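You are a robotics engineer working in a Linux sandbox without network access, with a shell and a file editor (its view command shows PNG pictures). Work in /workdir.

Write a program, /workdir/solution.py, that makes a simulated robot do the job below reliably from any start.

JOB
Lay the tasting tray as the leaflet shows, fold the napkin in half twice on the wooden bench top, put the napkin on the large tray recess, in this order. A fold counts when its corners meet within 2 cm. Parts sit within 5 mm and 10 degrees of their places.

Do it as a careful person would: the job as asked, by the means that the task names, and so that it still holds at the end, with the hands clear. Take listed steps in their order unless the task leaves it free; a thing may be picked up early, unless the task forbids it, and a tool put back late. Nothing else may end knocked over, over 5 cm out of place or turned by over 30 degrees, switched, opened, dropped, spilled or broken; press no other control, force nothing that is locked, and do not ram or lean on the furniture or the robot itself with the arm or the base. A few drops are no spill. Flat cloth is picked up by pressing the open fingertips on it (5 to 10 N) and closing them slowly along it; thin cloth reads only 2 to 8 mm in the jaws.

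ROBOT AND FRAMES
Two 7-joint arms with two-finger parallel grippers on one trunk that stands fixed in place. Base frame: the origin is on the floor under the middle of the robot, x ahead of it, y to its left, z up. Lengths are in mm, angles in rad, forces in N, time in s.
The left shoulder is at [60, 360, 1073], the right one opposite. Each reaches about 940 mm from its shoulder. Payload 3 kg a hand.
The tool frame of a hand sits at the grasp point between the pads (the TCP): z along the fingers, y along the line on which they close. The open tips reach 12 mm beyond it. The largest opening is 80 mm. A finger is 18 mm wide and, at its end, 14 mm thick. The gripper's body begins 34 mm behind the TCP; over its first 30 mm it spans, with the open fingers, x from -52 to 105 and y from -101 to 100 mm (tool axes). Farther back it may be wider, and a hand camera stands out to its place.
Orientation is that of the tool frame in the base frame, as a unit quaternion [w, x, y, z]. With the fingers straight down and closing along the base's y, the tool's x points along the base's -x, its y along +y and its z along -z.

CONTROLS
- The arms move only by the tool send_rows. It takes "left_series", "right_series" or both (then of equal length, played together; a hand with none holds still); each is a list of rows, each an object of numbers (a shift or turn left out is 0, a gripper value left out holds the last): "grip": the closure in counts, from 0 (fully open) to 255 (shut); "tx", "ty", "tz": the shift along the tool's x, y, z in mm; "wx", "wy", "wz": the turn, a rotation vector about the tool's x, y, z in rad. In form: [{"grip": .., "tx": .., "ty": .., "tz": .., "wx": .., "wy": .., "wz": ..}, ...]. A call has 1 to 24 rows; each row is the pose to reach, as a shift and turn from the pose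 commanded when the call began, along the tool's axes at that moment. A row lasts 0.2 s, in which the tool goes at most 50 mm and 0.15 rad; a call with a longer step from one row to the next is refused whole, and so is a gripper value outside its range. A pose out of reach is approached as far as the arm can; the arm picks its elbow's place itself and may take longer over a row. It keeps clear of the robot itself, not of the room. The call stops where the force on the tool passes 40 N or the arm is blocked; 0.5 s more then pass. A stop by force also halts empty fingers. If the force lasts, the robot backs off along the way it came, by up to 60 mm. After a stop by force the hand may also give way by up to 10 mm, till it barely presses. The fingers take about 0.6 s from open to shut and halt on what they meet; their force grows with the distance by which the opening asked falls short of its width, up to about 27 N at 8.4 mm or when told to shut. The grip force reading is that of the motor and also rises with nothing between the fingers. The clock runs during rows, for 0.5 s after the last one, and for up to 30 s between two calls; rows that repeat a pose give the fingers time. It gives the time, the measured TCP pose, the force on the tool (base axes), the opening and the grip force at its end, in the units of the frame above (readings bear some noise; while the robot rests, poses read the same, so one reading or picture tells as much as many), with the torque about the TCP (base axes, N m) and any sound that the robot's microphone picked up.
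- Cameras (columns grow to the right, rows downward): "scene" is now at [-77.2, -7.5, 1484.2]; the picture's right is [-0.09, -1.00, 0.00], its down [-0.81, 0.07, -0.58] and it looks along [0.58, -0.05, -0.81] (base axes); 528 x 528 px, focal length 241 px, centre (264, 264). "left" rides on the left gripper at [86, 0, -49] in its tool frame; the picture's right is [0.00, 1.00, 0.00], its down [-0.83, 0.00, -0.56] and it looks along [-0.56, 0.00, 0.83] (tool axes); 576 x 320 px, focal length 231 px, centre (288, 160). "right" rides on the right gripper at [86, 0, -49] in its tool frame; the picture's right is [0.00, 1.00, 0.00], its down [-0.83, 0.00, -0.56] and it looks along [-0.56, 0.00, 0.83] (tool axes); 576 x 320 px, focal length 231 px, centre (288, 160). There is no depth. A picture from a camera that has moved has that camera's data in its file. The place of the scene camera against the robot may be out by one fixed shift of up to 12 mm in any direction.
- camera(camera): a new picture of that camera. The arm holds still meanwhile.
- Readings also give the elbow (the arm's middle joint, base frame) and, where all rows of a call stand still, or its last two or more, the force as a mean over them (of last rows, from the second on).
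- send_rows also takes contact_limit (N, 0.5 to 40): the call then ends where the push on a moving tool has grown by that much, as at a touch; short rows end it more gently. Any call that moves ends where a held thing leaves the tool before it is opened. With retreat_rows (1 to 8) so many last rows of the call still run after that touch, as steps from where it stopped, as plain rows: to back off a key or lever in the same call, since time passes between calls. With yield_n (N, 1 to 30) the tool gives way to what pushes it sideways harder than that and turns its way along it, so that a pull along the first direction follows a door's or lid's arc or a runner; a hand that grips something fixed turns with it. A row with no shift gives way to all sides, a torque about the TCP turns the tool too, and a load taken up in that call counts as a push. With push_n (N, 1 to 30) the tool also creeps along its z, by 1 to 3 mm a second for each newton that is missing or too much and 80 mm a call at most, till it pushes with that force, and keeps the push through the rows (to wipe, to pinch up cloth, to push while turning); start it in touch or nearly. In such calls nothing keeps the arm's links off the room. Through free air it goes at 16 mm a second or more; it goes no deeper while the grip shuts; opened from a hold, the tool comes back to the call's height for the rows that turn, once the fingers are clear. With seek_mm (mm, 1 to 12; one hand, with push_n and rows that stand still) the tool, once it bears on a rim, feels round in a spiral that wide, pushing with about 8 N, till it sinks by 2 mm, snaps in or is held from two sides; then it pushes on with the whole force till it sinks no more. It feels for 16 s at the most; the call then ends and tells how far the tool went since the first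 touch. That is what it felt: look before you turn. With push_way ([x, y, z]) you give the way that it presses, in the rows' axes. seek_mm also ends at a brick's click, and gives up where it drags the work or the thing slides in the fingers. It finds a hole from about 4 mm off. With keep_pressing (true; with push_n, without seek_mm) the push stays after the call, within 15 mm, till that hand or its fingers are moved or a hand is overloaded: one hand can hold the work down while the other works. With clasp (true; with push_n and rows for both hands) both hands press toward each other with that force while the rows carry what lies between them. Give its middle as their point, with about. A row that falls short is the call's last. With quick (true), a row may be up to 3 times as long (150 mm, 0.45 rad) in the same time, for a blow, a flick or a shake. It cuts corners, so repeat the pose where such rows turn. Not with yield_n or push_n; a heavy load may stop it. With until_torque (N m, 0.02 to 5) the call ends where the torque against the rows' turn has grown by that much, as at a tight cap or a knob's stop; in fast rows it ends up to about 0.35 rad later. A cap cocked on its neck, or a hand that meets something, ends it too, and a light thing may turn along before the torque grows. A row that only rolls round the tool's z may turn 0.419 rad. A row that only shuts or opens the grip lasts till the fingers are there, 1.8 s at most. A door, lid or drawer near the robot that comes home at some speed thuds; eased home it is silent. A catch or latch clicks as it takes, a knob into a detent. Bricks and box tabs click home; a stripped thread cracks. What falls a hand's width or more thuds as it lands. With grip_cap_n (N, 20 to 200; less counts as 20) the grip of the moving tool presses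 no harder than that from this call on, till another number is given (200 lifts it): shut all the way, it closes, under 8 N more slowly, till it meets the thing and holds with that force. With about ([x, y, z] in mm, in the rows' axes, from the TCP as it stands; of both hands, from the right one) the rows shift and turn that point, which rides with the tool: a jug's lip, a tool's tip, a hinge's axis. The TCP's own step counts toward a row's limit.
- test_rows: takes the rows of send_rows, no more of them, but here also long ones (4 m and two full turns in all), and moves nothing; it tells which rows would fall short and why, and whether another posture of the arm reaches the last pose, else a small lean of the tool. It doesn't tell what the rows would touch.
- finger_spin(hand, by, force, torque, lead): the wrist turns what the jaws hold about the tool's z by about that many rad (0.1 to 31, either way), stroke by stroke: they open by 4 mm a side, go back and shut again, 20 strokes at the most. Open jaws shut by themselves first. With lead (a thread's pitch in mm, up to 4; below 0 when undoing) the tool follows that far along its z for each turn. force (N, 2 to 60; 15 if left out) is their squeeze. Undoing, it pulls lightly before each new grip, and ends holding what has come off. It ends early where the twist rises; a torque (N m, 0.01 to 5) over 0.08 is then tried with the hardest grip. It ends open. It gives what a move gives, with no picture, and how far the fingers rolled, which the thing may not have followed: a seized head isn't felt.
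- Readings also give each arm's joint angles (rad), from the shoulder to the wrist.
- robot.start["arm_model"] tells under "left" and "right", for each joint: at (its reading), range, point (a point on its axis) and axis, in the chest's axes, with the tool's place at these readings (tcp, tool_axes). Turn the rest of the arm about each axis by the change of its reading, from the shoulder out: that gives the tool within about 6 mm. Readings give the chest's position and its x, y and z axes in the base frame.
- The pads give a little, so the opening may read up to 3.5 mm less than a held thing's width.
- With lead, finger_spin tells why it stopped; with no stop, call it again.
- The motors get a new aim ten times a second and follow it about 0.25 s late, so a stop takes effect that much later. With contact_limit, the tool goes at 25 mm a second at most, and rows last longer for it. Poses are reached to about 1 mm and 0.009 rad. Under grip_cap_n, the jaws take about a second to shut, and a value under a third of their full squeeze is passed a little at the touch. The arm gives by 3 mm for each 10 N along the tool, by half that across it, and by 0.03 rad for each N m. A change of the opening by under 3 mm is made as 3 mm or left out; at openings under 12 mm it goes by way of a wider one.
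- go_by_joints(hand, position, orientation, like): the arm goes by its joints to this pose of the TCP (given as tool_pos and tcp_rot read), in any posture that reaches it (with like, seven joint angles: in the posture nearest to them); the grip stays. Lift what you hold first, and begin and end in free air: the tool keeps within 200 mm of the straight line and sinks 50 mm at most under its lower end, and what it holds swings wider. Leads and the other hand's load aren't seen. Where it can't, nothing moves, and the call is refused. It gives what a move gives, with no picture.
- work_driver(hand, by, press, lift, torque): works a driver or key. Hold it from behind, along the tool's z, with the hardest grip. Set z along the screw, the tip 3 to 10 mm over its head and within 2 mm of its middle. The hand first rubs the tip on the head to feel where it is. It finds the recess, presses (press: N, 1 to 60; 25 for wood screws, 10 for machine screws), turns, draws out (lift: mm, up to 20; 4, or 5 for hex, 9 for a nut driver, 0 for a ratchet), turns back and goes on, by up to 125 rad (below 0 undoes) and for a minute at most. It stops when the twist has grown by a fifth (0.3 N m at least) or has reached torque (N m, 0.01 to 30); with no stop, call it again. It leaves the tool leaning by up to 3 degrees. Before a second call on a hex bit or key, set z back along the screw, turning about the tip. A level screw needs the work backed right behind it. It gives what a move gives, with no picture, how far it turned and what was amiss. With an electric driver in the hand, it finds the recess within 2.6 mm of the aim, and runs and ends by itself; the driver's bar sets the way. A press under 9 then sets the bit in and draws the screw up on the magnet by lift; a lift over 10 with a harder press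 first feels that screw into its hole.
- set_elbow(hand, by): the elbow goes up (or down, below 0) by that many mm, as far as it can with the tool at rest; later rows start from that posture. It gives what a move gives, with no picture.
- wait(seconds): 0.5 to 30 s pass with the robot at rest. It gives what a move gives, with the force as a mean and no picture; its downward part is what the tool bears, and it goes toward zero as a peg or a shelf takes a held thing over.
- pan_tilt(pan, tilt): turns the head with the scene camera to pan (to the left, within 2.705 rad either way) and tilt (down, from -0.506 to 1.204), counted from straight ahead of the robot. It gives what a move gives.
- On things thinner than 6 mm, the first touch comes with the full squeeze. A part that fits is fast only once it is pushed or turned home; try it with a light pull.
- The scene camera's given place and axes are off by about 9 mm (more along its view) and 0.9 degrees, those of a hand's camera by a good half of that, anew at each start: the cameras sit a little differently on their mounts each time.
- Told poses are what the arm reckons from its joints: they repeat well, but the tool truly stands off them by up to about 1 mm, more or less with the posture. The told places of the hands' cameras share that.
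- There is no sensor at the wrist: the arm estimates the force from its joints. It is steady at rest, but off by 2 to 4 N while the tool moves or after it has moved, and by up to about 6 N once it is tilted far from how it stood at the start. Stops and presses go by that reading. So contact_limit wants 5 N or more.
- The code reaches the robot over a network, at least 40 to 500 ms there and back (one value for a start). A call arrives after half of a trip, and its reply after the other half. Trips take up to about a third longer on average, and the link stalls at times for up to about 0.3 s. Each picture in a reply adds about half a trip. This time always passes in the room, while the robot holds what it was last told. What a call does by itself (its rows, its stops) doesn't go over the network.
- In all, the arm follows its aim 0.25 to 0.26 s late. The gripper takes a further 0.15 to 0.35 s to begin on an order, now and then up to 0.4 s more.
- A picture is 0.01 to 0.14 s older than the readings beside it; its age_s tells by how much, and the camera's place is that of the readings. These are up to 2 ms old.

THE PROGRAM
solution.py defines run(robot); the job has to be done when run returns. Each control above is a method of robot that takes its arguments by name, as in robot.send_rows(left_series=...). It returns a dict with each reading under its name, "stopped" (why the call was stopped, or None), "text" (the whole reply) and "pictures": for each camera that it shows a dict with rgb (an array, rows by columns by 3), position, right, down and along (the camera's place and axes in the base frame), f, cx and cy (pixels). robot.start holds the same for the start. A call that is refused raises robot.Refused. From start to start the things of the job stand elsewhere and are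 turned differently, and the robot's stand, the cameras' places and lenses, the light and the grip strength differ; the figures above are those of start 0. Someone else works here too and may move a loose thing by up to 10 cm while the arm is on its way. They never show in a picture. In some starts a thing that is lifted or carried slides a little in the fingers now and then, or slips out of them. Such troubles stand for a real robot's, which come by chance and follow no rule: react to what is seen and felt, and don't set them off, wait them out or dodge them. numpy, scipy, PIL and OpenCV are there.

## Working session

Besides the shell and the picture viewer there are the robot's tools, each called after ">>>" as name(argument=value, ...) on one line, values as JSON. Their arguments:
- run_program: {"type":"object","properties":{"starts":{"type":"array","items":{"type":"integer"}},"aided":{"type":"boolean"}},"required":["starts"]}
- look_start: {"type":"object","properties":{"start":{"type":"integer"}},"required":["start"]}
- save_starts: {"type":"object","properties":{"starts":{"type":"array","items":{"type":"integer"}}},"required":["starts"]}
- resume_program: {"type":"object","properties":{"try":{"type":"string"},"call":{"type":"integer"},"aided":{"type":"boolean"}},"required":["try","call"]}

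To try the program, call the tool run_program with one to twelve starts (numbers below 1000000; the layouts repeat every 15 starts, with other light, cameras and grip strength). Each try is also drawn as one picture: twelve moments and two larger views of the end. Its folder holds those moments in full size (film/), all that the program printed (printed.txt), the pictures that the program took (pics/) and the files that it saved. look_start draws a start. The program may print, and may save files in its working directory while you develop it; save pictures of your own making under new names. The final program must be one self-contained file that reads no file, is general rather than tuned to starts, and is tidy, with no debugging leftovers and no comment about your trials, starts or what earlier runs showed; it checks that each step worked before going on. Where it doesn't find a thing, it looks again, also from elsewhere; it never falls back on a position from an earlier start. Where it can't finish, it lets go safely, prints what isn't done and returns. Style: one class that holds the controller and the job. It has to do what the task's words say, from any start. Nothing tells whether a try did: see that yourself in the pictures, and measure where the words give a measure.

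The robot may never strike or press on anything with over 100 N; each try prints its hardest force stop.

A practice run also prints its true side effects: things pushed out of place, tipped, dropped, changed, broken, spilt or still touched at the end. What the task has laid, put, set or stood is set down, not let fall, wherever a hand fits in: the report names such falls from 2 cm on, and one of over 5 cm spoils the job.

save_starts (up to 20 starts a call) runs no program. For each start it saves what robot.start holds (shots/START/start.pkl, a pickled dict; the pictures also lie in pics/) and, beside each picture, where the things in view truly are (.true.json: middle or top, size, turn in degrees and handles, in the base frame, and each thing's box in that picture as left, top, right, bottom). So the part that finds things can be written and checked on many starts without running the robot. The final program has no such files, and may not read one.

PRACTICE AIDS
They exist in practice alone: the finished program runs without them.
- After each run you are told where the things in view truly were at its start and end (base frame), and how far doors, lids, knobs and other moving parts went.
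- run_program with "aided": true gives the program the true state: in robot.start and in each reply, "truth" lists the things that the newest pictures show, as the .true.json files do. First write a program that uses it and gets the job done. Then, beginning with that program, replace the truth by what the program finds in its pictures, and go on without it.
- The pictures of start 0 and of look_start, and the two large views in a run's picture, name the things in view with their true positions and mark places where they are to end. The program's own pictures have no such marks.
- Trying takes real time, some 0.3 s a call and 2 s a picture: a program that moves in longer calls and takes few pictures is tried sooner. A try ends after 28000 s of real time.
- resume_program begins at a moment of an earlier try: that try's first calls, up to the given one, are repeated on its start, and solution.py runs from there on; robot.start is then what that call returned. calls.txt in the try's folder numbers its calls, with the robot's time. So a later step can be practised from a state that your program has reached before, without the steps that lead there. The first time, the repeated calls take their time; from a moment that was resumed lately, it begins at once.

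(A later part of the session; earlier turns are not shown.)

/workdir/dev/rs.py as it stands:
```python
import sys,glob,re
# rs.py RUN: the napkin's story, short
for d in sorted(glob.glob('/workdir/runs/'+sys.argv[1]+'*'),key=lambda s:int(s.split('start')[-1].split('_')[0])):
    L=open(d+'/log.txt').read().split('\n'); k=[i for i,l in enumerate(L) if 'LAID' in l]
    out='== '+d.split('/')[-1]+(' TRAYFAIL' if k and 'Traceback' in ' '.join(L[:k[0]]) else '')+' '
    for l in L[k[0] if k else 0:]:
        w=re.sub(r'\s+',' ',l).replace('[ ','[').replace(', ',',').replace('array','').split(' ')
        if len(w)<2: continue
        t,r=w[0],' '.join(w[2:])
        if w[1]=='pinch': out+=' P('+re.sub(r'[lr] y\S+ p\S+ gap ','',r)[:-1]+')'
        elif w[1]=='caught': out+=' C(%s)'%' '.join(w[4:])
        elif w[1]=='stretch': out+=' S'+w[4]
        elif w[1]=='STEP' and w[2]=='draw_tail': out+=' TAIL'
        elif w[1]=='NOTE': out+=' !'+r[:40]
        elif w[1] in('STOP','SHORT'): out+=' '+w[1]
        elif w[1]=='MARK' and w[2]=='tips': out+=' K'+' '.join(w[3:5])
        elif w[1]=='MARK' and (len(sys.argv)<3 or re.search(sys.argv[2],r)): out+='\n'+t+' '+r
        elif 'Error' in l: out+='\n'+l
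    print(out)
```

```bash
cd /workdir/dev; wc -l p*.py; cat p7_fold.py
```

```text
    40 p0_head.py
   218 p1_motion.py
    98 p2_vision.py
   114 p3_tray.py
   315 p4_parts.py
   648 p5_lay.py
   290 p6_cloth.py
   546 p7_fold.py
    19 pv.py
  2288 total
    # ------------------------------------------------------------------ the free bench

    SIDE = 311.0

    def find_brink(self, views):
        """The bench's front edge, or None: the strongest line across the pictures that they all show in the same place."""
        middle = np.round(self.from_tray((-250, 410, 0))[:2])
        cells = self.grid(middle + [-130, -120], middle + [110, 120], 1.0, self.bench)
        steps = np.inf
        for view in views:
            pixels = self.project(view, cells)
            bands = np.median(self.sample(self.tones(view), pixels).reshape(len(cells), -1, 30, 3), 2)
            seen = ndimage.minimum_filter1d(self.sample(view.clear, pixels).reshape(len(cells), -1, 30).min(2), 13, axis=0)
            slopes = ndimage.gaussian_filter1d(bands * [3, 3, 1], 2.0, axis=0, order=1)
            steps = np.minimum(steps, np.linalg.norm(slopes, axis=-1) * (seen > 0.99))
        strength = np.median(ndimage.maximum_filter1d(steps, 9, axis=0), 1)
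        if strength.max() < 0.032:
            return None
        first = max(np.argmax(strength > 0.7 * strength.max()) - 4, 0)
        points = [cells[first + row, 30 * band + 15, :2] for band, row in enumerate(np.argmax(steps[first:first + 20], 0))]
        slope = np.median([(a[0] - b[0]) / (a[1] - b[1]) for a, b in itertools.combinations(points, 2)])
        return Record(origin=np.array([np.median([x + slope * (middle[1] - y) for x, y in points]), middle[1]]),
                      yaw=-np.degrees(np.arctan(slope)))

    def find_lane(self, brink, view):
        """The lane of bare bench, as wide as the napkin, that leads from the front edge past the tray's left end."""
        cells = self.grid(brink.origin + [12, -300], brink.origin + [400, 420], 2.0, self.bench + 2)
        pixels = self.project(view, cells)
        rosy, cool, light = np.moveaxis(self.sample(self.tones(view), pixels), -1, 0)
        napkin = ndimage.binary_opening(self.sample(self.likeness(view, "napkin"), pixels) > 0.3, iterations=3)
        napkin = ndimage.binary_dilation(ndimage.binary_fill_holes(napkin), iterations=14)
        rough = np.abs(light - ndimage.median_filter(light, 15)) > 0.2
        seen = ndimage.binary_erosion(self.sample(view.clear, pixels) > 0.99, iterations=3, border_value=1)
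        taken = ((np.abs(rosy) > 0.07) | (np.abs(cool) > 0.13) | rough) & seen & ~napkin
        labels = ndimage.label(ndimage.binary_closing(taken, iterations=2))[0]
        taken &= (np.bincount(labels.ravel())[labels] > 70) & (labels > 0)
        taken |= (np.abs(self.to_tray(cells)[..., :2]) < self.TRAY_HALF).all(-1)
        along, across = self.on_lane(cells[taken][:, :2], brink).T
        across = across[along < self.SIDE]

        def crowding(shift):
            """The cloth may run over the rim of the low plate on its right, but not over the light things on its left."""
            left, right = (self.SIDE / 2 + 12 - np.abs(across - shift)[side * (across - shift) > 0].min(initial=999)
                           for side in (1, -1))
            return 4 * max(left, 0) + max(right, 0) + 0.02 * shift

        return Record(origin=self.spot(0, min(range(-100, 140, 2), key=crowding), brink), yaw=brink.yaw,
                      others=cKDTree(cells[taken][:, :2]))

    def spot(self, along, across=0.0, lane=None):
        """A point of a lane: along it from the bench's front edge, and to the left of its middle."""
        lane = lane or self.lane
        return lane.origin + along * self.level(lane.yaw) + across * self.level(lane.yaw + 90)

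    def on_lane(self, points, lane=None):
        lane = lane or self.lane
        return (points - lane.origin) @ self.turn("z", lane.yaw)[:2, :2]

    def along(self, stations, span, stances, across=0.0, skew=0.0, step=14.0):
        """Takes both hands through stations (along, height) of the lane, a span apart."""
        self.lead_pair([(self.spot(along, across), height) for along, height in stations], self.lane.yaw + skew, span,
                       stances, step)

    def survey_bench(self):
        """Finds the bench's front edge and the free lane, once the parts have left it."""
        self.take_turn("left")
        self.set_gap("left", 80)
        for back in (0, 50):
            views = [self.look_at("left", self.over_bench(self.from_tray((x - back, 410, 0)), 0), 360, 0, pitch, (0, 10))
                     for x, pitch in ((-230, -28), (-150, -20))]
            brink = all(views) and self.find_brink(views)
            if brink:
                self.lane = self.find_lane(brink, views[1])
                return
        raise self.Trouble("the bench's front edge is not in sight")

    def survey_napkin(self, along):
        """The napkin's whole outline, seen from above with both hands out of the way."""
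        self.take_turn("left")
        self.set_gap("left", 80)
        places = [self.spot(*place) for place in ((along, 0), (130, 90), (260, -150), (110, -150))]
        outline = None
        while places:
            view = self.look_at("left", self.over_bench(places.pop(0), 0), 380, 0, -15, (0, 10, 20))
            if view is None:
                continue
            last, outline = outline, self.napkin_outline(view) or outline
            if outline and (outline.sure.mean() > 0.97 or last):
                break
            if outline:
                places.insert(0, outline.points.mean(0) + [20, 0])
        if outline is None:
            raise self.Trouble("the napkin is not in sight")
        return outline

    # ------------------------------------------------------------------ spreading the napkin

    CORNER_STANCE = (90, 30)

    def clear_of_others(self, point, yaw):
        """How far the fingers of a pinch stay from the other things on the bench."""
        return self.lane.others.query(point + np.outer([-25, 25], self.level(yaw + 90)))[0].min()

    def rim_hold(self, outline):
        """The aim for the left hand's pinch on the rim, a hand's width from one of the corners, or None if the napkin is
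        out of its reach. Best is a straight edge clockwise of a sharp, square corner: the longer flap then lands on top."""
        holds = []
        for corner, side in itertools.product(self.corners(outline), (-1, 1)):
            flaws = (self.crookedness(outline, corner.index + 6 * side, corner.index + 62 * side)
                     + self.crookedness(outline, corner.index + 8 * side, corner.index + 90 * side) / 5
                     + abs(corner.opening - 90) / 7 + min(corner.blunt, 8) + 20 * (not corner.sure) + 5 * (side > 0))
            holds.append((flaws, self.corner_at(outline, (corner.index + 65 * side) % len(outline.points), (2, 20))))
        aims = [self.aim_at(hold, (0, 180)) for _, hold in sorted(holds, key=lambda entry: entry[0])]
        return next((aim for aim in aims + [(outline.points.mean(0), (0, -45, -90))]
                     if self.clear_of_others(aim[0], aim[1][0]) > 26 and self.on_lane(aim[0])[0] > 40
                     and self.pinching_pose("left", *aim, self.PINCH_GAP)), None)

    def fetch_napkin(self, outline):
        """The right hand draws the napkin back to the lane."""
        self.take_turn("right")
        if not self.pinch(right=(outline.points.mean(0), (0, 45, -45, 90))):
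            raise self.Trouble("the pinch at the napkin caught nothing")
        self.lift_clear("right")
        self.lead(right=[(self.spot(150, -80), 300, self.yaw_of("right"))])
        self.put_napkin_down()

    def hang_up(self, aim):
        """The left hand lifts the napkin by its rim, and the right one takes the corner that then hangs lowest.
        Returns the left hand's stance."""
        if not self.pinch(left=aim):
            raise self.Trouble("the pinch at the napkin's rim caught nothing")
        yaw = float(np.clip(self.yaw_of("left"), -170, 70))
        self.lift_clear("left")
        self.lead(25, left=[((aim[0] + 2 * self.spot(200)) / 3, 360, yaw), (self.spot(90, -90), 570, yaw)])
        self.call("wait", seconds=1.5)
        self.catch_tip()
        return -yaw, 0

    def draw_tip(self, span, stance):
        """Draws what hangs between the hands over the bench's front edge, so that its lowest corner lies flat.
        The left hand then lets go."""
        stances = stance, self.CORNER_STANCE
        self.call("wait", seconds=1.0)
        self.along([(-55, 330), (-55, 130), (60, 110)], span, stances, -40, step=18)
        self.along([(265, 110)], span - 5, stances, -50, -8)
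        self.lead(left=[(self.spot(290, min(span / 2 - 90, 70)), 40, -stance[0])],
                  right=[(self.spot(238, -95 - span / 2), 68, 82, 15)])
        self.release("left")

    def draw_tail(self, hand):
        """Lets the napkin hang from one hand and draws it over the bench's front edge, so that its lowest corner lies flat."""
        yaw = 60 if hand == "right" else -60
        self.lead(20, **{hand: [(self.spot(along, across), height, yaw) for along, across, height in (
            (40, -20, 470), (-35, 40, 470), (-35, 40, 320), (255, -105, 265))]})

    def take_two_corners(self, aim):
        """Gets two neighbouring corners into the hands and returns the span at which the edge between them is taut.
        The right hand keeps its corner, while the left one moves on to the corner that hangs lowest."""
        stance = self.hang_up(aim)
        length = self.span()
        self.along([(70, 340)], length - 60, (stance, (80, 75)), -50, step=20)
        self.along([(60, 340)], length - 40, (stance, self.CORNER_STANCE), -50)
        span = self.stretch(length + 50)
        for _ in range(4):
            if span > 315:
                self.draw_tip(span, stance)
                self.take_corner(self.spot(95, -40))
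            else:
                self.along([(70, 470)], min(span, 220), (stance, self.CORNER_STANCE), 50, step=20)
                self.release("left", gap=60)
                self.park("left")
                self.draw_tail("right")
                self.lead(right=[(self.spot(245, -270), 100, 82, 15)])
                self.take_corner(self.spot(60, -20))
            stance = (70, 0)
            self.lift_clear(*self.HANDS)
            self.along([(150, 260), (60, 340)], 222, (stance, self.CORNER_STANCE), -50, step=18)
            span = self.stretch(450)
            if 212 < span < 335 and self.gap("left") <= self.ONE_LAYER:
                return span
        raise self.Trouble("no two neighbouring corners were caught")

    def spread_napkin(self, aim):
        """Opens the napkin and draws it over the bench's front edge, which smooths it, till it lies on the lane."""
        span = self.take_two_corners(aim)
        stances = (60, 15), (90, 25)
        self.along([(-65, 330)], span, stances, 10, step=18)
        self.call("wait", seconds=1.0)
        # The right hand has the deeper hold, so it keeps behind.
        self.along([(-65, 170), (80, 170), (185, 150), (245, 50)], span, stances, 10, -6)
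        self.shed(*self.HANDS)

    def put_napkin_down(self):
        """Gives up any hold on the napkin, and not before it lies on the bench."""
        holders = [hand for hand in self.HANDS if self.has_cloth(hand)]
        if holders and max(self.pose(hand)[0][2] for hand in holders) > self.bench + 100:
            holder = holders[0]
            self.release(*(hand for hand in self.HANDS if hand != holder), gap=60)
            self.take_turn(holder)
            if self.pose(holder)[0][2] < self.bench + 300:
                self.line(holder, self.over_bench(self.pose(holder)[0], 300))
            self.jump(holder, *self.reaching(holder, self.over_bench(self.spot(60, -20), 470), 0))
            try:
                self.draw_tail(holder)
            except self.Trouble:
                self.line(holder, self.over_bench(self.spot(150, -40), 265))
            self.line(holder, self.over_bench(self.pose(holder)[0] - [20, 0, 0], 60), step=20)
            self.shed(holder)
        elif holders:
            self.shed(*self.HANDS)
        else:
            self.release(*self.HANDS)

    # ------------------------------------------------------------------ folding the napkin

    INSET = 24.0
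    HEM = 42.0

    def near_corners(self, outline):
        return [self.farthest_corner(outline, -self.level(self.lane.yaw - 45 * side)) for side in (1, -1)]

    def hem_holds(self, outline):
        """Two points of the top layer just behind the corners nearest to the robot, and the length of cloth between them;
        or None unless a whole edge faces the robot."""
        left, right = self.near_corners(outline)
        frame = self.turn("z", self.heading(left.tip - right.tip) - 90)[:2, :2]
        if abs(np.linalg.norm(left.tip - right.tip) - self.SIDE) > 40 or abs(self.heading(frame[:, 0]) - self.lane.yaw) > 25:
            return None
        along, across = ((outline.points - (left.tip + right.tip) / 2) @ frame).T
        beside = across[np.abs(along - self.HEM) < 20]
        before = along[(np.abs(across) < self.SIDE / 2 - 40) & (along < 100)]
        if not (len(before) and np.abs(before).max() < 25 and len(beside) and abs(np.ptp(beside) - self.SIDE) < 40):
            return None
        inset = self.INSET + max(np.ptp(beside) - self.SIDE - 3, 0)
        points = [(left.tip + right.tip) / 2 + frame @ [self.HEM + np.percentile(before, 60), side]
                  for side in (beside.max() - inset, beside.min() + inset)]
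        return points, max(self.SIDE, np.ptp(beside)) - 2 * inset

    def middle_holds(self, outline, leeway):
        """The points inside the middles of the left and the right edge, and the length of cloth between them;
        or None unless the napkin lies spread on the lane, with no more than its far hem turned over."""
        corners, middles = self.near_corners(outline), []
        for corner, side in zip(corners, (1, -1)):
            first, last = sorted(corner.index - side * steps for steps in (10, int(self.SIDE / 2) + 15))
            if not corner.clean or self.crookedness(outline, first, last) > 10:
                return None
            edge = np.take(outline.points, np.arange(first, last), 0, mode="wrap")
            middles.append(edge[np.argmin(np.abs(np.linalg.norm(edge - corner.tip, axis=1) - self.SIDE / 2))])
        near, middle = (np.linalg.norm(a - b) - self.SIDE for a, b in ((corners[0].tip, corners[1].tip), middles))
        inward = self.INSET * self.unit(middles[1] - middles[0])
        points = [middles[0] + inward, middles[1] - inward]
        frame = self.turn("z", self.heading(inward) + 90)[:2, :2]
        beyond = min(along[np.abs(across) < 15].max() for along, across in (((outline.points - p) @ frame).T for p in points))
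        if not (-15 < near < 10 and -25 < middle < 10 and beyond > self.SIDE / 2 - self.HEM - 16 * leeway):
            return None
        return points, self.SIDE - 2 * self.INSET
< truncated lines 267-293 >
..., 24)])

    def notch(self, outline, way):
        """How far apart the tips of the layers lie at the corner that points this way, as far as the outline shows them."""
        return float(np.linalg.norm(np.subtract(*(outline.points[np.argmax(outline.points @ self.level(way + side))]
                                                  for side in (-31, 31)))))

    def strip_flaws(self, outline):
        """How far the two layers of the folded strip are shifted along the crease, how much wider than a half it is
        at its ends, and how far apart the tips of its open corners lie."""
        shape = self.rectangle(outline)
        yaw = self.wrap(shape.yaw - 90, 180)
        along, across = ((outline.points - shape.middle) @ self.turn("z", yaw)[:2, :2]).T
        crease = (along > 0) & (np.abs(across) < 110)
        depth = np.polyval(np.polyfit(across[crease], along[crease], 1), across) - along
        ends = [depth[(side * across > 110) & (depth > 110)] for side in (1, -1)]
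        return np.array([np.ptp(across[depth > 110]) - self.SIDE,
                         max(np.percentile(end, 85) if len(end) else np.inf for end in ends) - self.SIDE / 2,
                         max(self.notch(outline, yaw + way) for way in (135, -135))])

    OVERHANG = 22.0
    GRIP_INSIDE = 54.0
    FLIPPED_WRIST = (0.8, 0.5, -0.2, 2.5, -2.5, 1.1, 1.5)
    SWEEP = ((2, 15, 48), (17, 25, 12), (44, 30, -12), (100, 36, -15), (215, 38, -10))

    def strip_at_brink(self):
        """The strip as it hangs over the bench's front edge, as a lane from that edge along its middle.
        It tells the strip's length on the bench, and how far to the left its open side lies at the edge."""
        view = self.look_at("left", self.over_bench(self.spot(130, -15), 0), 330, 0, -15)
        outline = view and self.napkin_outline(view)
        if not outline:
            raise self.Trouble("the napkin is not in sight")
        inside = outline.points[(outline.points - self.lane.origin) @ self.level(self.lane.yaw) > 8]
        shape = self.rectangle(Record(points=inside, area=outline.area))
        yaw = self.wrap(shape.yaw, 180)
        reach = (shape.middle - self.lane.origin) @ self.level(self.lane.yaw) / np.cos(np.radians(yaw - self.lane.yaw))
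        strip = Record(origin=shape.middle - reach * self.level(yaw), yaw=yaw)
        along, across = self.on_lane(outline.points, strip).T
        strip.side = float(np.median(across[(np.abs(along - max(along.min(), 0) - 10) < 10) & (across > across.max() - 40)]))
        strip.length, strip.far_side = self.far_corner(outline, strip)
        end = along[(np.abs(across - strip.side + 25) < 17) & (along < 60)]
        strip.overhang = max(-float(np.median(end)), 0.0) if len(end) else 0.0
        return strip

    def far_corner(self, outline, strip):
        """Where the open corner at a strip's far end lies on the strip's lane."""
        points = self.on_lane(outline.points[outline.sure], strip)
        tip = points[np.argmax(points.sum(1))]
        near = points[np.linalg.norm(points - tip, axis=1) < 22]
        if len(near) < 30 or tip[0] < 200:
            raise self.Trouble("the napkin's far end is not in sight")
        return np.percentile(near, 85, axis=0)

    def tail_of(self, strip):
        """The length of cloth beyond the bench's edge. The left hand, which is before that edge, sees how far it droops."""
        view = self.shoot("left")
        cells = np.array([[self.over_bench(self.spot(-strip.overhang, strip.side - inside, strip), -depth)
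                           for inside in range(10, 41, 3)] for depth in range(32)])
        cloth = (self.sample(self.likeness(view, "napkin"), self.project(view, cells)) > 0.5).mean(1) > 0.5
        droop = np.argmin(np.r_[cloth, False])
        return float(np.clip(np.hypot(strip.overhang, droop) + droop / 5, 10, 34))

    def slide_to_brink(self, outline):
        """Slides the strip till one end hangs a little over the bench's front edge: not so far that it droops."""
        shape = self.rectangle(outline)
        middle, yaw = shape.middle, self.wrap(shape.yaw - 20, 180) + 20
        if abs(self.wrap(yaw - self.lane.yaw, 180)) > 30:
            goal = self.spot(235, -10)
            self.shove("left", middle, yaw - 90, goal, 0)
            middle = goal
        for _ in range(3):
            self.shove("left", middle - 50 * self.level(yaw), yaw - 90,
                       self.spot(self.SIDE / 2 - self.OVERHANG - 50, -15), self.lane.yaw - yaw)
            strip = self.strip_at_brink()
            if abs(self.SIDE - strip.length - self.OVERHANG) < 4 and abs(strip.yaw - self.lane.yaw) < 4:
                return strip
            middle, yaw = self.spot(strip.length - self.SIDE / 2, 0, strip), strip.yaw
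        raise self.Trouble("the napkin could not be slid to the bench's edge")

    def brink_pose(self, lane, along, across, height, roll):
        """The left hand's pose with its fingertips at a place of a lane, and rolled up from pointing down
        to pointing along the lane; rolled more if it is out of reach."""
        # The wrist comes back from pointing ahead only if the fingers point a little outward of the arm.
        outward = np.clip(28 + self.heading(lane.origin - self.forward("left", self.joints("left"))[2][1, :2]), 0, 18)
        tips = self.over_bench(self.spot(along, across, lane), height)
        rots = [self.facing(lane.yaw - 90, 0, roll + extra) @ self.turn("y", outward) for extra in range(0, 31, 6)]
        poses = [(tips - self.TIP * rot[:, 2], rot) for rot in rots]
        return next((pose for pose in poses if roll > 20 or self.posture("left", *pose) is not None), poses[0])

    def second_fold(self, outline):
        """Takes the overhanging end of the strip by its faces, so that both layers are held, and lays it on the other end.
        Returns how far apart the corners are then seen to lie."""
        strip = self.slide_to_brink(outline)

        def station(along, height, roll, side=strip.side):
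            return self.brink_pose(strip, along, side - self.GRIP_INSIDE, height, roll)

        self.set_gap("left", 80)
        if not (self.jump("left", *station(-70, 110, 70), self.FLIPPED_WRIST) and self.line("left", *station(-55, -6, 75))):
            raise self.Trouble("the left hand did not get to the bench's edge")
        tail = self.tail_of(strip)
        if not self.line("left", *station(5, -6, 75), step=5, contact_limit=8):
            raise self.Trouble("the left hand was stopped at the bench's edge")
        # The lower finger rises close along the bench's front, so that it gets under all that hangs there.
        self.follow({"left": [(*station(-4 + gap / 7.5, -gap / 14, 75), gap) for gap in (64, 48, 32, 16, 8, 0, 0, 0, 0, 0)]})
        sweep = [station(*values) for values in self.SWEEP]
        if not (self.has_cloth("left") and self.follow({"left": sweep}, step=10) and self.has_cloth("left")):
            raise self.Trouble("the napkin's end did not stay in the fingers")
        outline = self.napkin_outline(self.shoot("left"))
        if not outline:
            raise self.Trouble("the napkin is not in sight")
        far, side = self.far_corner(outline, strip)
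        end = far - tail - 5
        self.follow({"left": [station(end - 3, 32, -10, side), station(end, 14, -5, side)]}, step=6)
        self.release("left", gap=20)
        self.flatten_corner("left", self.spot(far, side, strip), strip.yaw + 45, -180)
        outline = self.square_at(self.spot(far - 70, side - 70, strip), "left", 4)
        return max(self.far_corner(outline, strip)[0] - far, self.notch(outline, strip.yaw + 45),
                   2 * (self.rectangle(outline).long - self.SIDE / 2 - 5))

    def flatten_corner(self, hand, tip, way, turn):
        """Strokes a corner that may stand up outwards, just clear of the cloth, and presses it flat."""
        rot = self.facing(way + turn)
        first, last = (self.over_bench(tip - back * self.level(way), self.TIP) for back in (80, 26))
        self.set_gap(hand, 6)
        self.follow({hand: [(first + 45 * self.UP, rot), (first + 11 * self.UP, rot)]}, step=12)
        self.follow({hand: [(last + 9 * self.UP, rot)]}, step=6)
        self.follow({hand: [(last - 5 * self.UP, rot)]}, step=1.6, contact_limit=8)
        self.rise(hand)

    # ------------------------------------------------------------------ putting the napkin on the tray

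    THIN_HOLD = 1.4
    ROUNDS = 26

    def square_at(self, point, hand, height):
        """The folded napkin's outline, seen from close by."""
        self.set_gap(hand, 80)
        view = self.look_at(hand, self.over_bench(point, height), 250, 0, -10, (0, 10, 20, 30))
        outline = view and self.napkin_outline(view, height)
        if not outline:
            raise self.Trouble("the napkin is not in sight")
        self.track_tray(view)
        return outline

    def turn_square(self, outline):
        """Turns the folded napkin so that its last crease faces the tray, and returns its new outline."""
        square, goal = self.rectangle(outline), self.spot(130, -35)
        self.shove("left", square.middle, -45, goal, 90 - self.wrap(square.yaw, 90))
        return self.square_at(goal, "left", 4)

    def carry_napkin(self, outline):
        """Draws the folded napkin by its last crease into the recess, unless it is there already."""
        square = self.rectangle(outline)
        self.take_turn("right")
        if np.linalg.norm(square.middle - self.seat_of_napkin()) < 30:
            return
        yaw = self.wrap(square.yaw, 90) - 90
        local = (outline.points - square.middle) @ self.turn("z", yaw)[:2, :2]
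        crease = local[np.abs(local[:, 1]) < 12, 0].max()
        for depth in (10, 15, 20):
            if self.pinch(36, right=(square.middle + (crease - depth) * self.level(yaw), yaw - np.arange(0, 41, 10))):
                if self.gap("right") > self.THIN_HOLD or depth == 20:
                    break
                self.unpinch("right", 36, 0.0)
        else:
            raise self.Trouble("the pinch at the folded napkin caught nothing")
        self.lift_clear("right", height=42)
        start = self.to_tray(self.pose("right")[0])[1]
        self.lead(8, right=[(self.from_tray((x, y, 0)), height, self.tray[3] + turn) for x, y, height, turn in (
            (15, 175, 42, -70), (3, 80, 40, -90), (0, 36, 36, -90)) if y < max(start - 20, 40)])
        self.unpinch("right", 36, self.TRAY_BASE)

    def centre_napkin(self):
        """Slides the napkin to the middle of the recess and squares it up there.
        Returns how far apart its corners are seen to lie."""
        for _ in range(5):
            outline = self.square_at(self.seat_of_napkin(), "right", self.TRAY_BASE + 4)
            if not self.is_folded(outline, self.SIDE / 2):
                return np.inf
            square, goal = self.rectangle(outline), self.seat_of_napkin()
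            askew = self.wrap(square.yaw - self.tray[3], 90)
            # The crease at the far side stands higher than the open edges, which makes it seem farther off.
            middle = square.middle - 2.5 * self.level(self.tray[3])
            if np.linalg.norm(goal - middle) < 2.4 and abs(askew) < 5:
                return self.notch(outline, self.tray[3] + askew + 135)
            near = -30 * self.level(self.tray[3])
            self.shove("right", middle + self.turn("z", askew)[:2, :2] @ near, self.tray[3] + askew / 2, goal + near, -askew,
                       self.TRAY_BASE)
        raise self.Trouble("the napkin is not in the middle of the recess")

    def seat_of_napkin(self):
        return self.from_tray((*self.HOLLOWS["napkin"][:2], 0))[:2]

    def is_folded(self, outline, long):
        shape = self.rectangle(outline)
        return -14 < shape.long - long < 22 and -14 < shape.short - self.SIDE / 2 < 18 and shape.fill > 0.85

    def is_neat_strip(self, outline, leeway):
        return self.is_folded(outline, self.SIDE) and (self.strip_flaws(outline) < np.array([12, 3, 13]) * leeway).all()

    def do_napkin(self):
        """Works the napkin on, step by step. Each step begins with a look at what the last one has left."""
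        for hand in self.HANDS:
            self.set_gap(hand, 80, grip_cap_n=200)
        self.survey_bench()
        state, turns, failures = "heap", 0, 0
        for count in range(self.ROUNDS):
            leeway = 1 + max(count - 6, 0) / 40
            try:
                outline = self.survey_napkin(160 if count else 215)
                if state in ("square", "turned") and self.is_folded(outline, self.SIDE / 2):
                    if state == "square":
                        outline, state = self.turn_square(outline), "turned"
                    self.carry_napkin(outline)
                    if self.centre_napkin() < 20 * leeway:
                        return
                    state = "heap"
                elif state == "strip" and self.is_neat_strip(outline, leeway):
                    state = "square" if self.second_fold(outline) < 17 * leeway else "heap"
                elif state == "smooth" and (holds := self.middle_holds(outline, leeway)):
                    self.first_fold(holds)
                    state = "strip"
                elif state != "heap" and turns < 5 and (holds := self.hem_holds(outline)):
                    self.turn_over(holds)
                    state, turns = "smooth", turns + 1
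                elif aim := self.rim_hold(outline):
                    state, turns = "heap", 0
                    self.spread_napkin(aim)
                    state = "spread"
                else:
                    state = "heap"
                    self.fetch_napkin(outline)
                failures = 0
            except self.setbacks as trouble:
                self.note(trouble)
                self.put_napkin_down()
                failures += 1
                state = state if failures < 2 else "heap"
        raise self.Trouble("the napkin could not be folded")

    # ------------------------------------------------------------------ the job

    def note(self, trouble):
        print(f"Trying again, as {trouble}.")

    def hands_clear(self):
        """Sets down whatever is still held and takes both hands away from the bench."""
        for hand in self.HANDS:
            if self.tray is not None and self.gap(hand) < 60:
                self.let_go(hand)
            self.park(hand)

    def work(self):
        steps = [("lay the tray", lambda: self.lay_tray(self.calibrate())),
                 ("fold the napkin and put it in the large recess", self.do_napkin),
                 ("see that the tray is still as it was laid", self.check_tray)]
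        try:
            while steps:
                steps[0][1]()
                steps.pop(0)
        except self.setbacks as trouble:
            print(f"Not done, as {trouble}: {'; '.join(name for name, _ in steps)}.")
        self.hands_clear()
```

```bash
cd /workdir/dev; python3 rs.py 057 | cut -c1-230 | sed -n '151,330p'
```

```text
1046 strip 1.5 len 282 over 10 sides 80 80 286,81,2 275,82,8 -6,84,1 1,84,1
1061 strip 0.7 len 284 over 2 sides 81 81 288,83,2 277,83,8 2,84,1 8,84,1 !the napkin could not be slid to the benc
1067 spread [233. -71.] P(1.9 c1@132) C(c3@27) S302 TAIL K[44. -65.] P(1.9 c1@11) S440 K[156. -64.] P(2.2 c2@8 c0@16) S256
1264 hem [[77,150],[65,-110]] 22,-132,6 39,178,5 255,142,22 223,-151,2 P(1.9 c1@37; 30.1 c0@72) !the pinch at the napkin's edge caught no
1304 hem [[90,154],[58,-107]] 17,-126,6 57,182,3 246,146,21 214,-148,2 P(1.9 c1@32; 1.9 c0@36)
1364 middles [[140,125],[151,-132]] 230,-155,8 220,153,9 -13,142,12 -1,-170,1 P(1.9 c1@70; 1.9 c0@71)
1415 folded 311 True 319x158 fill 0.97 [3 13] 26,-157,9 25,159,6 29,152,16 24,-157,11
1415 flaws [8. -0.3 5.6] True
1447 strip 1.6 len 288 over 15 sides 78 76 -16,75,-14 290,77,6 284,72,17 -16,79,-13
1454 tail 25 -16,75,-14 290,77,6 284,72,17 -16,79,-13
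1469 far [288.9 75.4] gap 2.2 225,70,59 288,77,5 281,72,16 228,77,56
1479 f2 released [5 6 10 10 10 11] 294,69,8 289,77,5 287,76,9 298,74,8
1496 square [-30. 290.] -2 165x156 [4 6 9 9 11 12]
1496 f2 done seen 10 [4 6 9 9 11 12] 294,70,6 289,77,3 288,77,7 299,74,5
== 057_start37 
463 LAID
479 spread [374. -1.] P(2.0 c3@54) C(c1@29 c0@53) S362 K[100. -47.] P(2.3 c0@21) S266
621 hem [[64,127],[86,-137]] 242,154,19 232,-146,2 47,-163,10 23,150,1 P(1.6 c3@38; 2.0 c2@34)
686 middles [[147,121],[174,-134]] -13,136,3 18,-177,1 227,-158,4 208,149,3 P(2.0 c3@56; 2.0 c2@56)
740 folded 311 True 319x156 fill 0.96 [5 9] 26,154,5 28,-157,10 34,-164,11 26,151,1
740 flaws [8. -0.1 13.6] False
740 hem [[71,125],[72,-138]] 26,154,5 28,-157,10 34,-164,11 26,151,1 P(8.2 c0@24 c3@48; 2.0 c1@34 c2@39) STOP !the napkin slipped out of the fingers TAIL
817 folded 311 False 315x171 fill 0.63 [43 107] 214,-59,1 314,-96,5 355,-85,1 51,-11,3
817 flaws [-135.7 inf 169. ] False
817 hem None 214,-59,1 314,-96,5 355,-85,1 51,-11,3
817 spread [131. -80.] P(6.6 c0@85) !the hanging tip of the napkin was not ca TAIL
938 spread [220. -155.] P(6.6 c1@25) C(c2@41) S280 TAIL K[160. -93.] STOP P(30.4 c0@61) K[166. -88.] P(2.3 c0@29 c1@54) S378 K[224. -97.] P(5.9 c1@26 c3@55) S208 TAIL K[168. -21.] P(2.7 c0@26 c1@54) S388 K[222. -205.] !the napkin 
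1238 spread [245. -139.] P(8.6 c3@19) C(c1@44) S294 TAIL K[177. 27.] P(30.4 c3@55) K[179. 21.] P(2.7 c3@25 c2@58) !the napkin slipped out of the fingers TAIL
1430 spread [161. -100.] P(2.0 c3@34 c1@51) C(c3@30) S374 K[106. -109.] !a hand was stopped on its way to the nap
== 057_start38 
618 LAID
636 spread [333. -0.] P(2.1 c3@71) C(c1@22) S329 K[78. -40.] P(2.1 c0@19) S316 !the napkin slipped out of the fingers TAIL
809 spread [166. -149.] P(29.8 c1@57) !the pinch at the napkin's rim caught not
843 spread [164. -142.] P(30.0 c1@59) !the pinch at the napkin's rim caught not
879 spread [162. -133.] P(2.5 c1@20 c0@68) C(c3@23 c0@61) S311 TAIL K[153. -23.] P(3.2 c1@42) S327 K[104. -54.] P(2.9 c0@21) S298
1095 hem None 256,143,2 26,124,7 84,1,1 262,-151,25
1095 spread [48. -15.] P(2.0 c2@51) C(c3@7) S353 K[82. -60.] P(2.4 c0@24) S292
1237 hem [[63,171],[43,-85]] 250,173,8 28,185,18 4,-107,5 230,-121,29 P(1.8 c1@28; 2.0 c2@37)
1312 middles [[144,125],[156,-132]] -12,144,-4 204,129,20 232,-155,3 4,-168,1 P(2.0 c1@49; 2.0 c2@68)
1373 folded 311 True 318x159 fill 0.97 [3 5] 24,157,5 24,154,4 28,-160,7 24,-156,6
1373 flaws [6.7 -1.1 7.4] True
1408 strip 2.2 len 290 over 16 sides 78 78 289,78,4 286,79,5 -15,78,-17 -13,81,-11
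1416 tail 27 289,78,4 286,79,5 -15,78,-17 -13,81,-11
1430 far [292.5 79.9] gap 2.2 289,78,4 286,79,5 215,78,55 225,80,49
1438 f2 released [2 3 9 10 11 12] 291,78,3 288,79,3 284,82,10 283,84,10
1458 square [-39. 317.] 3 161x159 [2 3 7 8 9 10]
1458 f2 done seen 12 [2 3 7 8 9 10] 291,79,3 289,79,3 285,82,8 284,85,7
1462 folded 155 True 159x159 fill 0.95 [2 3 7 8 9 10] 288,70,3 286,70,3 282,73,8 280,76,7
1485 square [-122. 292.] -1 160x158 [2 3 8 9 9 10] P(1.8 c2@153)
1538 square [2. -3.] -4 162x160 [3 6 8 10 12 14]
1538 folded 155 True 162x160 fill 0.94 [3 6 8 10 12 14] 190,-244,12 190,-247,12 184,-256,18 184,-250,17
1552 square [1. -3.] -3 162x160 [3 6 8 9 12 14]
1552 folded 155 True 162x160 fill 0.94 [3 6 8 9 12 14] 186,-245,13 188,-248,12 182,-257,18 182,-251,17
1566 square [2. -0.] -1 162x160 [3 6 8 9 12 14]
1566 folded 155 True 162x160 fill 0.94 [3 6 8 9 12 14] 184,-246,13 184,-249,12 178,-258,18 178,-252,17
1566 centred notch 10 [3 6 8 9 12 14]
1581 final [0. -0. 3.] [3 6 8 9 12 14]
== 057_start39 
565 LAID
582 spread [360. 23.] P(2.4 c3@56) C(c1@40) S340 K[99. -48.] P(2.0 c0@19) S256
761 hem [[70,116],[98,-147]] 240,158,15 230,-149,2 62,-174,7 28,138,4 P(1.6 c3@36; 1.8 c2@46)
827 middles [[151,130],[164,-125]] -8,153,4 6,-158,1 234,-146,7 202,146,4 P(1.8 c3@45; 1.8 c2@68)
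893 folded 311 True 319x157 fill 0.96 [8 9] 24,163,9 24,-148,2 28,-154,4 30,162,2
893 flaws [7.9 3. 11.1] False
893 hem [[69,133],[66,-129]] 24,163,9 24,-148,2 28,-154,4 30,162,2 P(1.8 c0@30 c3@47; 1.6 c1@33 c2@38)
962 middles [[148,132],[166,-130]] 204,161,5 208,-145,5 12,-165,4 -6,148,2 P(1.8 c0@54; 1.8 c1@37)
1029 folded 311 True 321x158 fill 0.96 [7 8] 28,161,3 26,-151,2 24,-155,9 22,157,3
1029 flaws [9.7 1.3 8.7] True
1066 strip 2.5 len 293 over 21 sides 77 74 296,69,3 -15,78,-5 -21,79,-3 291,75,3
1084 strip 0.5 len 289 over 20 sides 77 74 291,69,3 -17,79,-10 -24,80,-9 286,75,3
1092 tail 26 291,69,3 -17,79,-10 -24,80,-9 286,75,3
1107 far [289. 75.7] gap 2.2 289,69,3 216,77,57 227,80,58 285,75,3
1114 f2 released [5 7 8 9 9 10] 290,69,1 287,77,5 294,78,1 286,75,1
1134 square [-48. 282.] 3 165x160 [5 7 7 9 10 11]
1134 f2 done seen 9 [5 7 7 9 10 11] 289,69,2 287,78,5 293,79,2 285,75,2
1138 folded 155 True 162x158 fill 0.95 [5 7 7 9 10 11] 288,56,2 286,65,5 292,66,2 284,62,2
1162 square [-130. 255.] 1 165x161 [5 8 8 8 10 13] P(8.0 c1@161)
1235 square [-3. 3.] 4 166x163 [7 8 13 13 18 19]
1235 folded 155 True 166x163 fill 0.95 [7 8 13 13 18 19] 180,-221,10 168,-235,13 168,-217,11 174,-223,10
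1249 square [-0. 2.] 1 164x163 [6 7 12 13 17 17]
1249 folded 155 True 164x163 fill 0.95 [6 7 12 13 17 17] 186,-219,10 176,-232,13 176,-215,11 180,-220,10
1262 square [1. 1.] 1 164x163 [7 7 12 12 17 17]
1262 folded 155 True 164x163 fill 0.95 [7 7 12 12 17 17] 190,-219,10 178,-231,13 178,-214,11 182,-220,10
1262 centred notch 5 [7 7 12 12 17 17]
1277 final [-0. 3. 4.] [7 7 12 12 17 17]
== 057_start41 
428 LAID
441 spread [369. -4.] P(2.2 c3@66) C(c1@27 c0@54) S331 K[78. -23.] P(1.9 c0@18) S286
600 hem [[81,146],[74,-116]] 249,166,16 220,-132,4 32,-143,1 45,168,8 P(1.9 c3@27; 1.9 c2@35)
661 middles [[147,128],[157,-134]] -13,147,1 3,-165,1 219,-152,2 208,147,11 P(1.9 c3@55; 1.9 c2@54)
717 folded 311 True 319x158 fill 0.96 [5 7] 27,163,8 26,-150,3 29,-153,1 33,160,5
717 flaws [7.9 1.6 7.5] True
750 strip 1.1 len 290 over 16 sides 78 77 290,78,9 -15,78,-11 -16,76,-15 286,71,7
756 tail 27 290,78,9 -15,78,-11 -16,76,-15 286,71,7
770 far [290.8 76. ] gap 2.2 290,78,9 227,78,53 221,75,58 286,71,6
777 f2 released [4 4 4 4 6 7] 291,78,6 287,76,6 286,73,8 288,73,4
794 square [-51. 293.] 3 162x158 [3 4 4 5 5 6]
794 f2 done seen 3 [3 4 4 5 5 6] 291,77,4 287,76,5 286,73,6 289,72,3
797 folded 155 True 161x158 fill 0.95 [3 4 4 5 5 6] 289,68,4 285,67,5 285,64,6 288,63,3
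818 square [-130. 266.] 1 164x156 [3 4 5 5 6 6] P(1.9 c2@149)
866 square [8. -4.] -6 166x158 [4 5 5 8 11 12]
866 folded 155 True 166x158 fill 0.92 [4 5 5 8 11 12] 194,-221,13 194,-225,14 192,-233,14 198,-224,12
879 square [4. 0.] -0 168x158 [5 5 6 8 12 13]
879 folded 155 True 168x158 fill 0.91 [5 5 6 8 12 13] 181,-223,13 182,-228,14 180,-236,14 186,-226,12
879 centred notch 3 [5 5 6 8 12 13]
892 final [0. 1. 3.] [5 5 6 8 12 13]
== 057_start42 
501 LAID
518 spread [347. 6.] P(1.9 c3@55) C(c1@30) S354 K[79. -21.] P(1.9 c0@18) S301
658 hem [[74,170],[52,-93]] 246,168,17 210,-119,8 8,-117,1 35,186,17 P(1.6 c3@31; 1.6 c2@35)
722 middles [[156,131],[146,-128]] 3,166,5 -7,-143,7 211,-157,3 217,141,7 P(1.6 c3@51; 1.6 c2@61)
778 folded 311 True 318x157 fill 0.97 [8 10] 25,159,5 26,-149,11 24,-158,7 25,152,1
778 flaws [6.7 -2.7 3.8] True
812 strip 1.8 len 289 over 16 sides 77 77 294,78,6 -14,75,-1 -15,76,-17 288,78,1
819 tail 27 294,78,6 -14,75,-1 -15,76,-17 288,78,1
834 far [290.9 76.8] gap 2.2 294,77,6 228,73,46 219,72,60 288,78,1
840 f2 released [6 7 8 8 8 12] 294,78,5 282,77,3 287,74,8 288,78,1
859 square [-34. 275.] -1 163x157 [5 6 6 7 7 11]
859 f2 done seen 5 [5 6 6 7 7 11] 294,78,4 283,77,3 287,75,6 288,78,1
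862 folded 155 True 160x157 fill 0.94 [5 6 6 7 7 11] 291,69,4 280,68,3 285,66,6 285,69,1
884 square [-115. 253.] -4 162x156 [5 6 6 7 8 12] P(1.6 c2@153)
929 square [-3. 1.] -2 159x159 [5 6 6 10 10 15]
929 folded 155 True 159x159 fill 0.94 [5 6 6 10 10 15] 179,-202,12 179,-212,12 180,-216,16 180,-208,10
942 square [2. 1.] -0 160x159 [4 6 6 10 10 15]
942 folded 155 True 160x159 fill 0.94 [4 6 6 10 10 15] 182,-204,12 182,-214,12 183,-218,16 182,-210,10
942 centred notch 3 [4 6 6 10 10 15]
957 final [-1. 0. 3.] [4 6 6 10 10 15]
== 057_start44 
509 LAID
523 spread [342. 34.] P(2.0 c3@52) C(c1@29 c0@70) S363 K[128. -56.] P(2.0 c0@20 c2@59) S245
650 hem [[69,157],[30,-99]] 238,133,24 216,-124,28 -15,-119,0 31,184,1 P(1.5 c3@37; 1.8 c2@34)
713 middles [[159,128],[154,-132]] 4,157,7 -2,-158,1 213,-163,2 211,138,2 P(1.8 c3@47; 1.8 c2@56)
764 folded 311 True 319x157 fill 0.97 [3 6] 24,157,8 27,-160,3 27,-158,1 25,155,2
764 flaws [5. -1.2 5.6] True
797 strip 1.5 len 289 over 19 sides 78 78 289,78,8 -21,76,-10 -17,77,-13 288,77,1
804 tail 27 289,78,8 -21,76,-10 -17,77,-13 288,77,1
818 far [279.8 79.7] gap 2.2 281,79,8 235,74,54 210,75,63 280,77,1
824 f2 released [2 2 3 5 7 7] 280,80,6 281,81,7 278,80,7 280,78,1
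842 square [-72. 268.] 3 161x159 [1 2 3 4 5 6]
842 f2 done seen 4 [1 2 3 4 5 6] 281,80,4 281,81,5 279,81,6 280,78,1
844 folded 155 True 158x158 fill 0.96 [1 2 3 4 5 6] 279,75,4 279,76,5 277,76,6 278,73,1
865 square [-145. 237.] 0 162x155 [1 2 3 4 5 6] P(1.8 c2@156)
909 square [-1. -1.] -3 166x157 [2 4 6 9 9 9]
909 folded 155 True 166x157 fill 0.92 [2 4 6 9 9 9] 199,-193,14 197,-192,15 196,-201,14 200,-194,10
921 square [1. -0.] 1 160x160 [3 4 6 9 9 10]
921 folded 155 True 160x160 fill 0.93 [3 4 6 9 9 10] 200,-194,14 197,-194,15 197,-203,14 201,-195,10
921 centred notch 4 [3 4 6 9 9 10]
943 final [-2. 3. 3.] [3 4 6 9 9 10]
```

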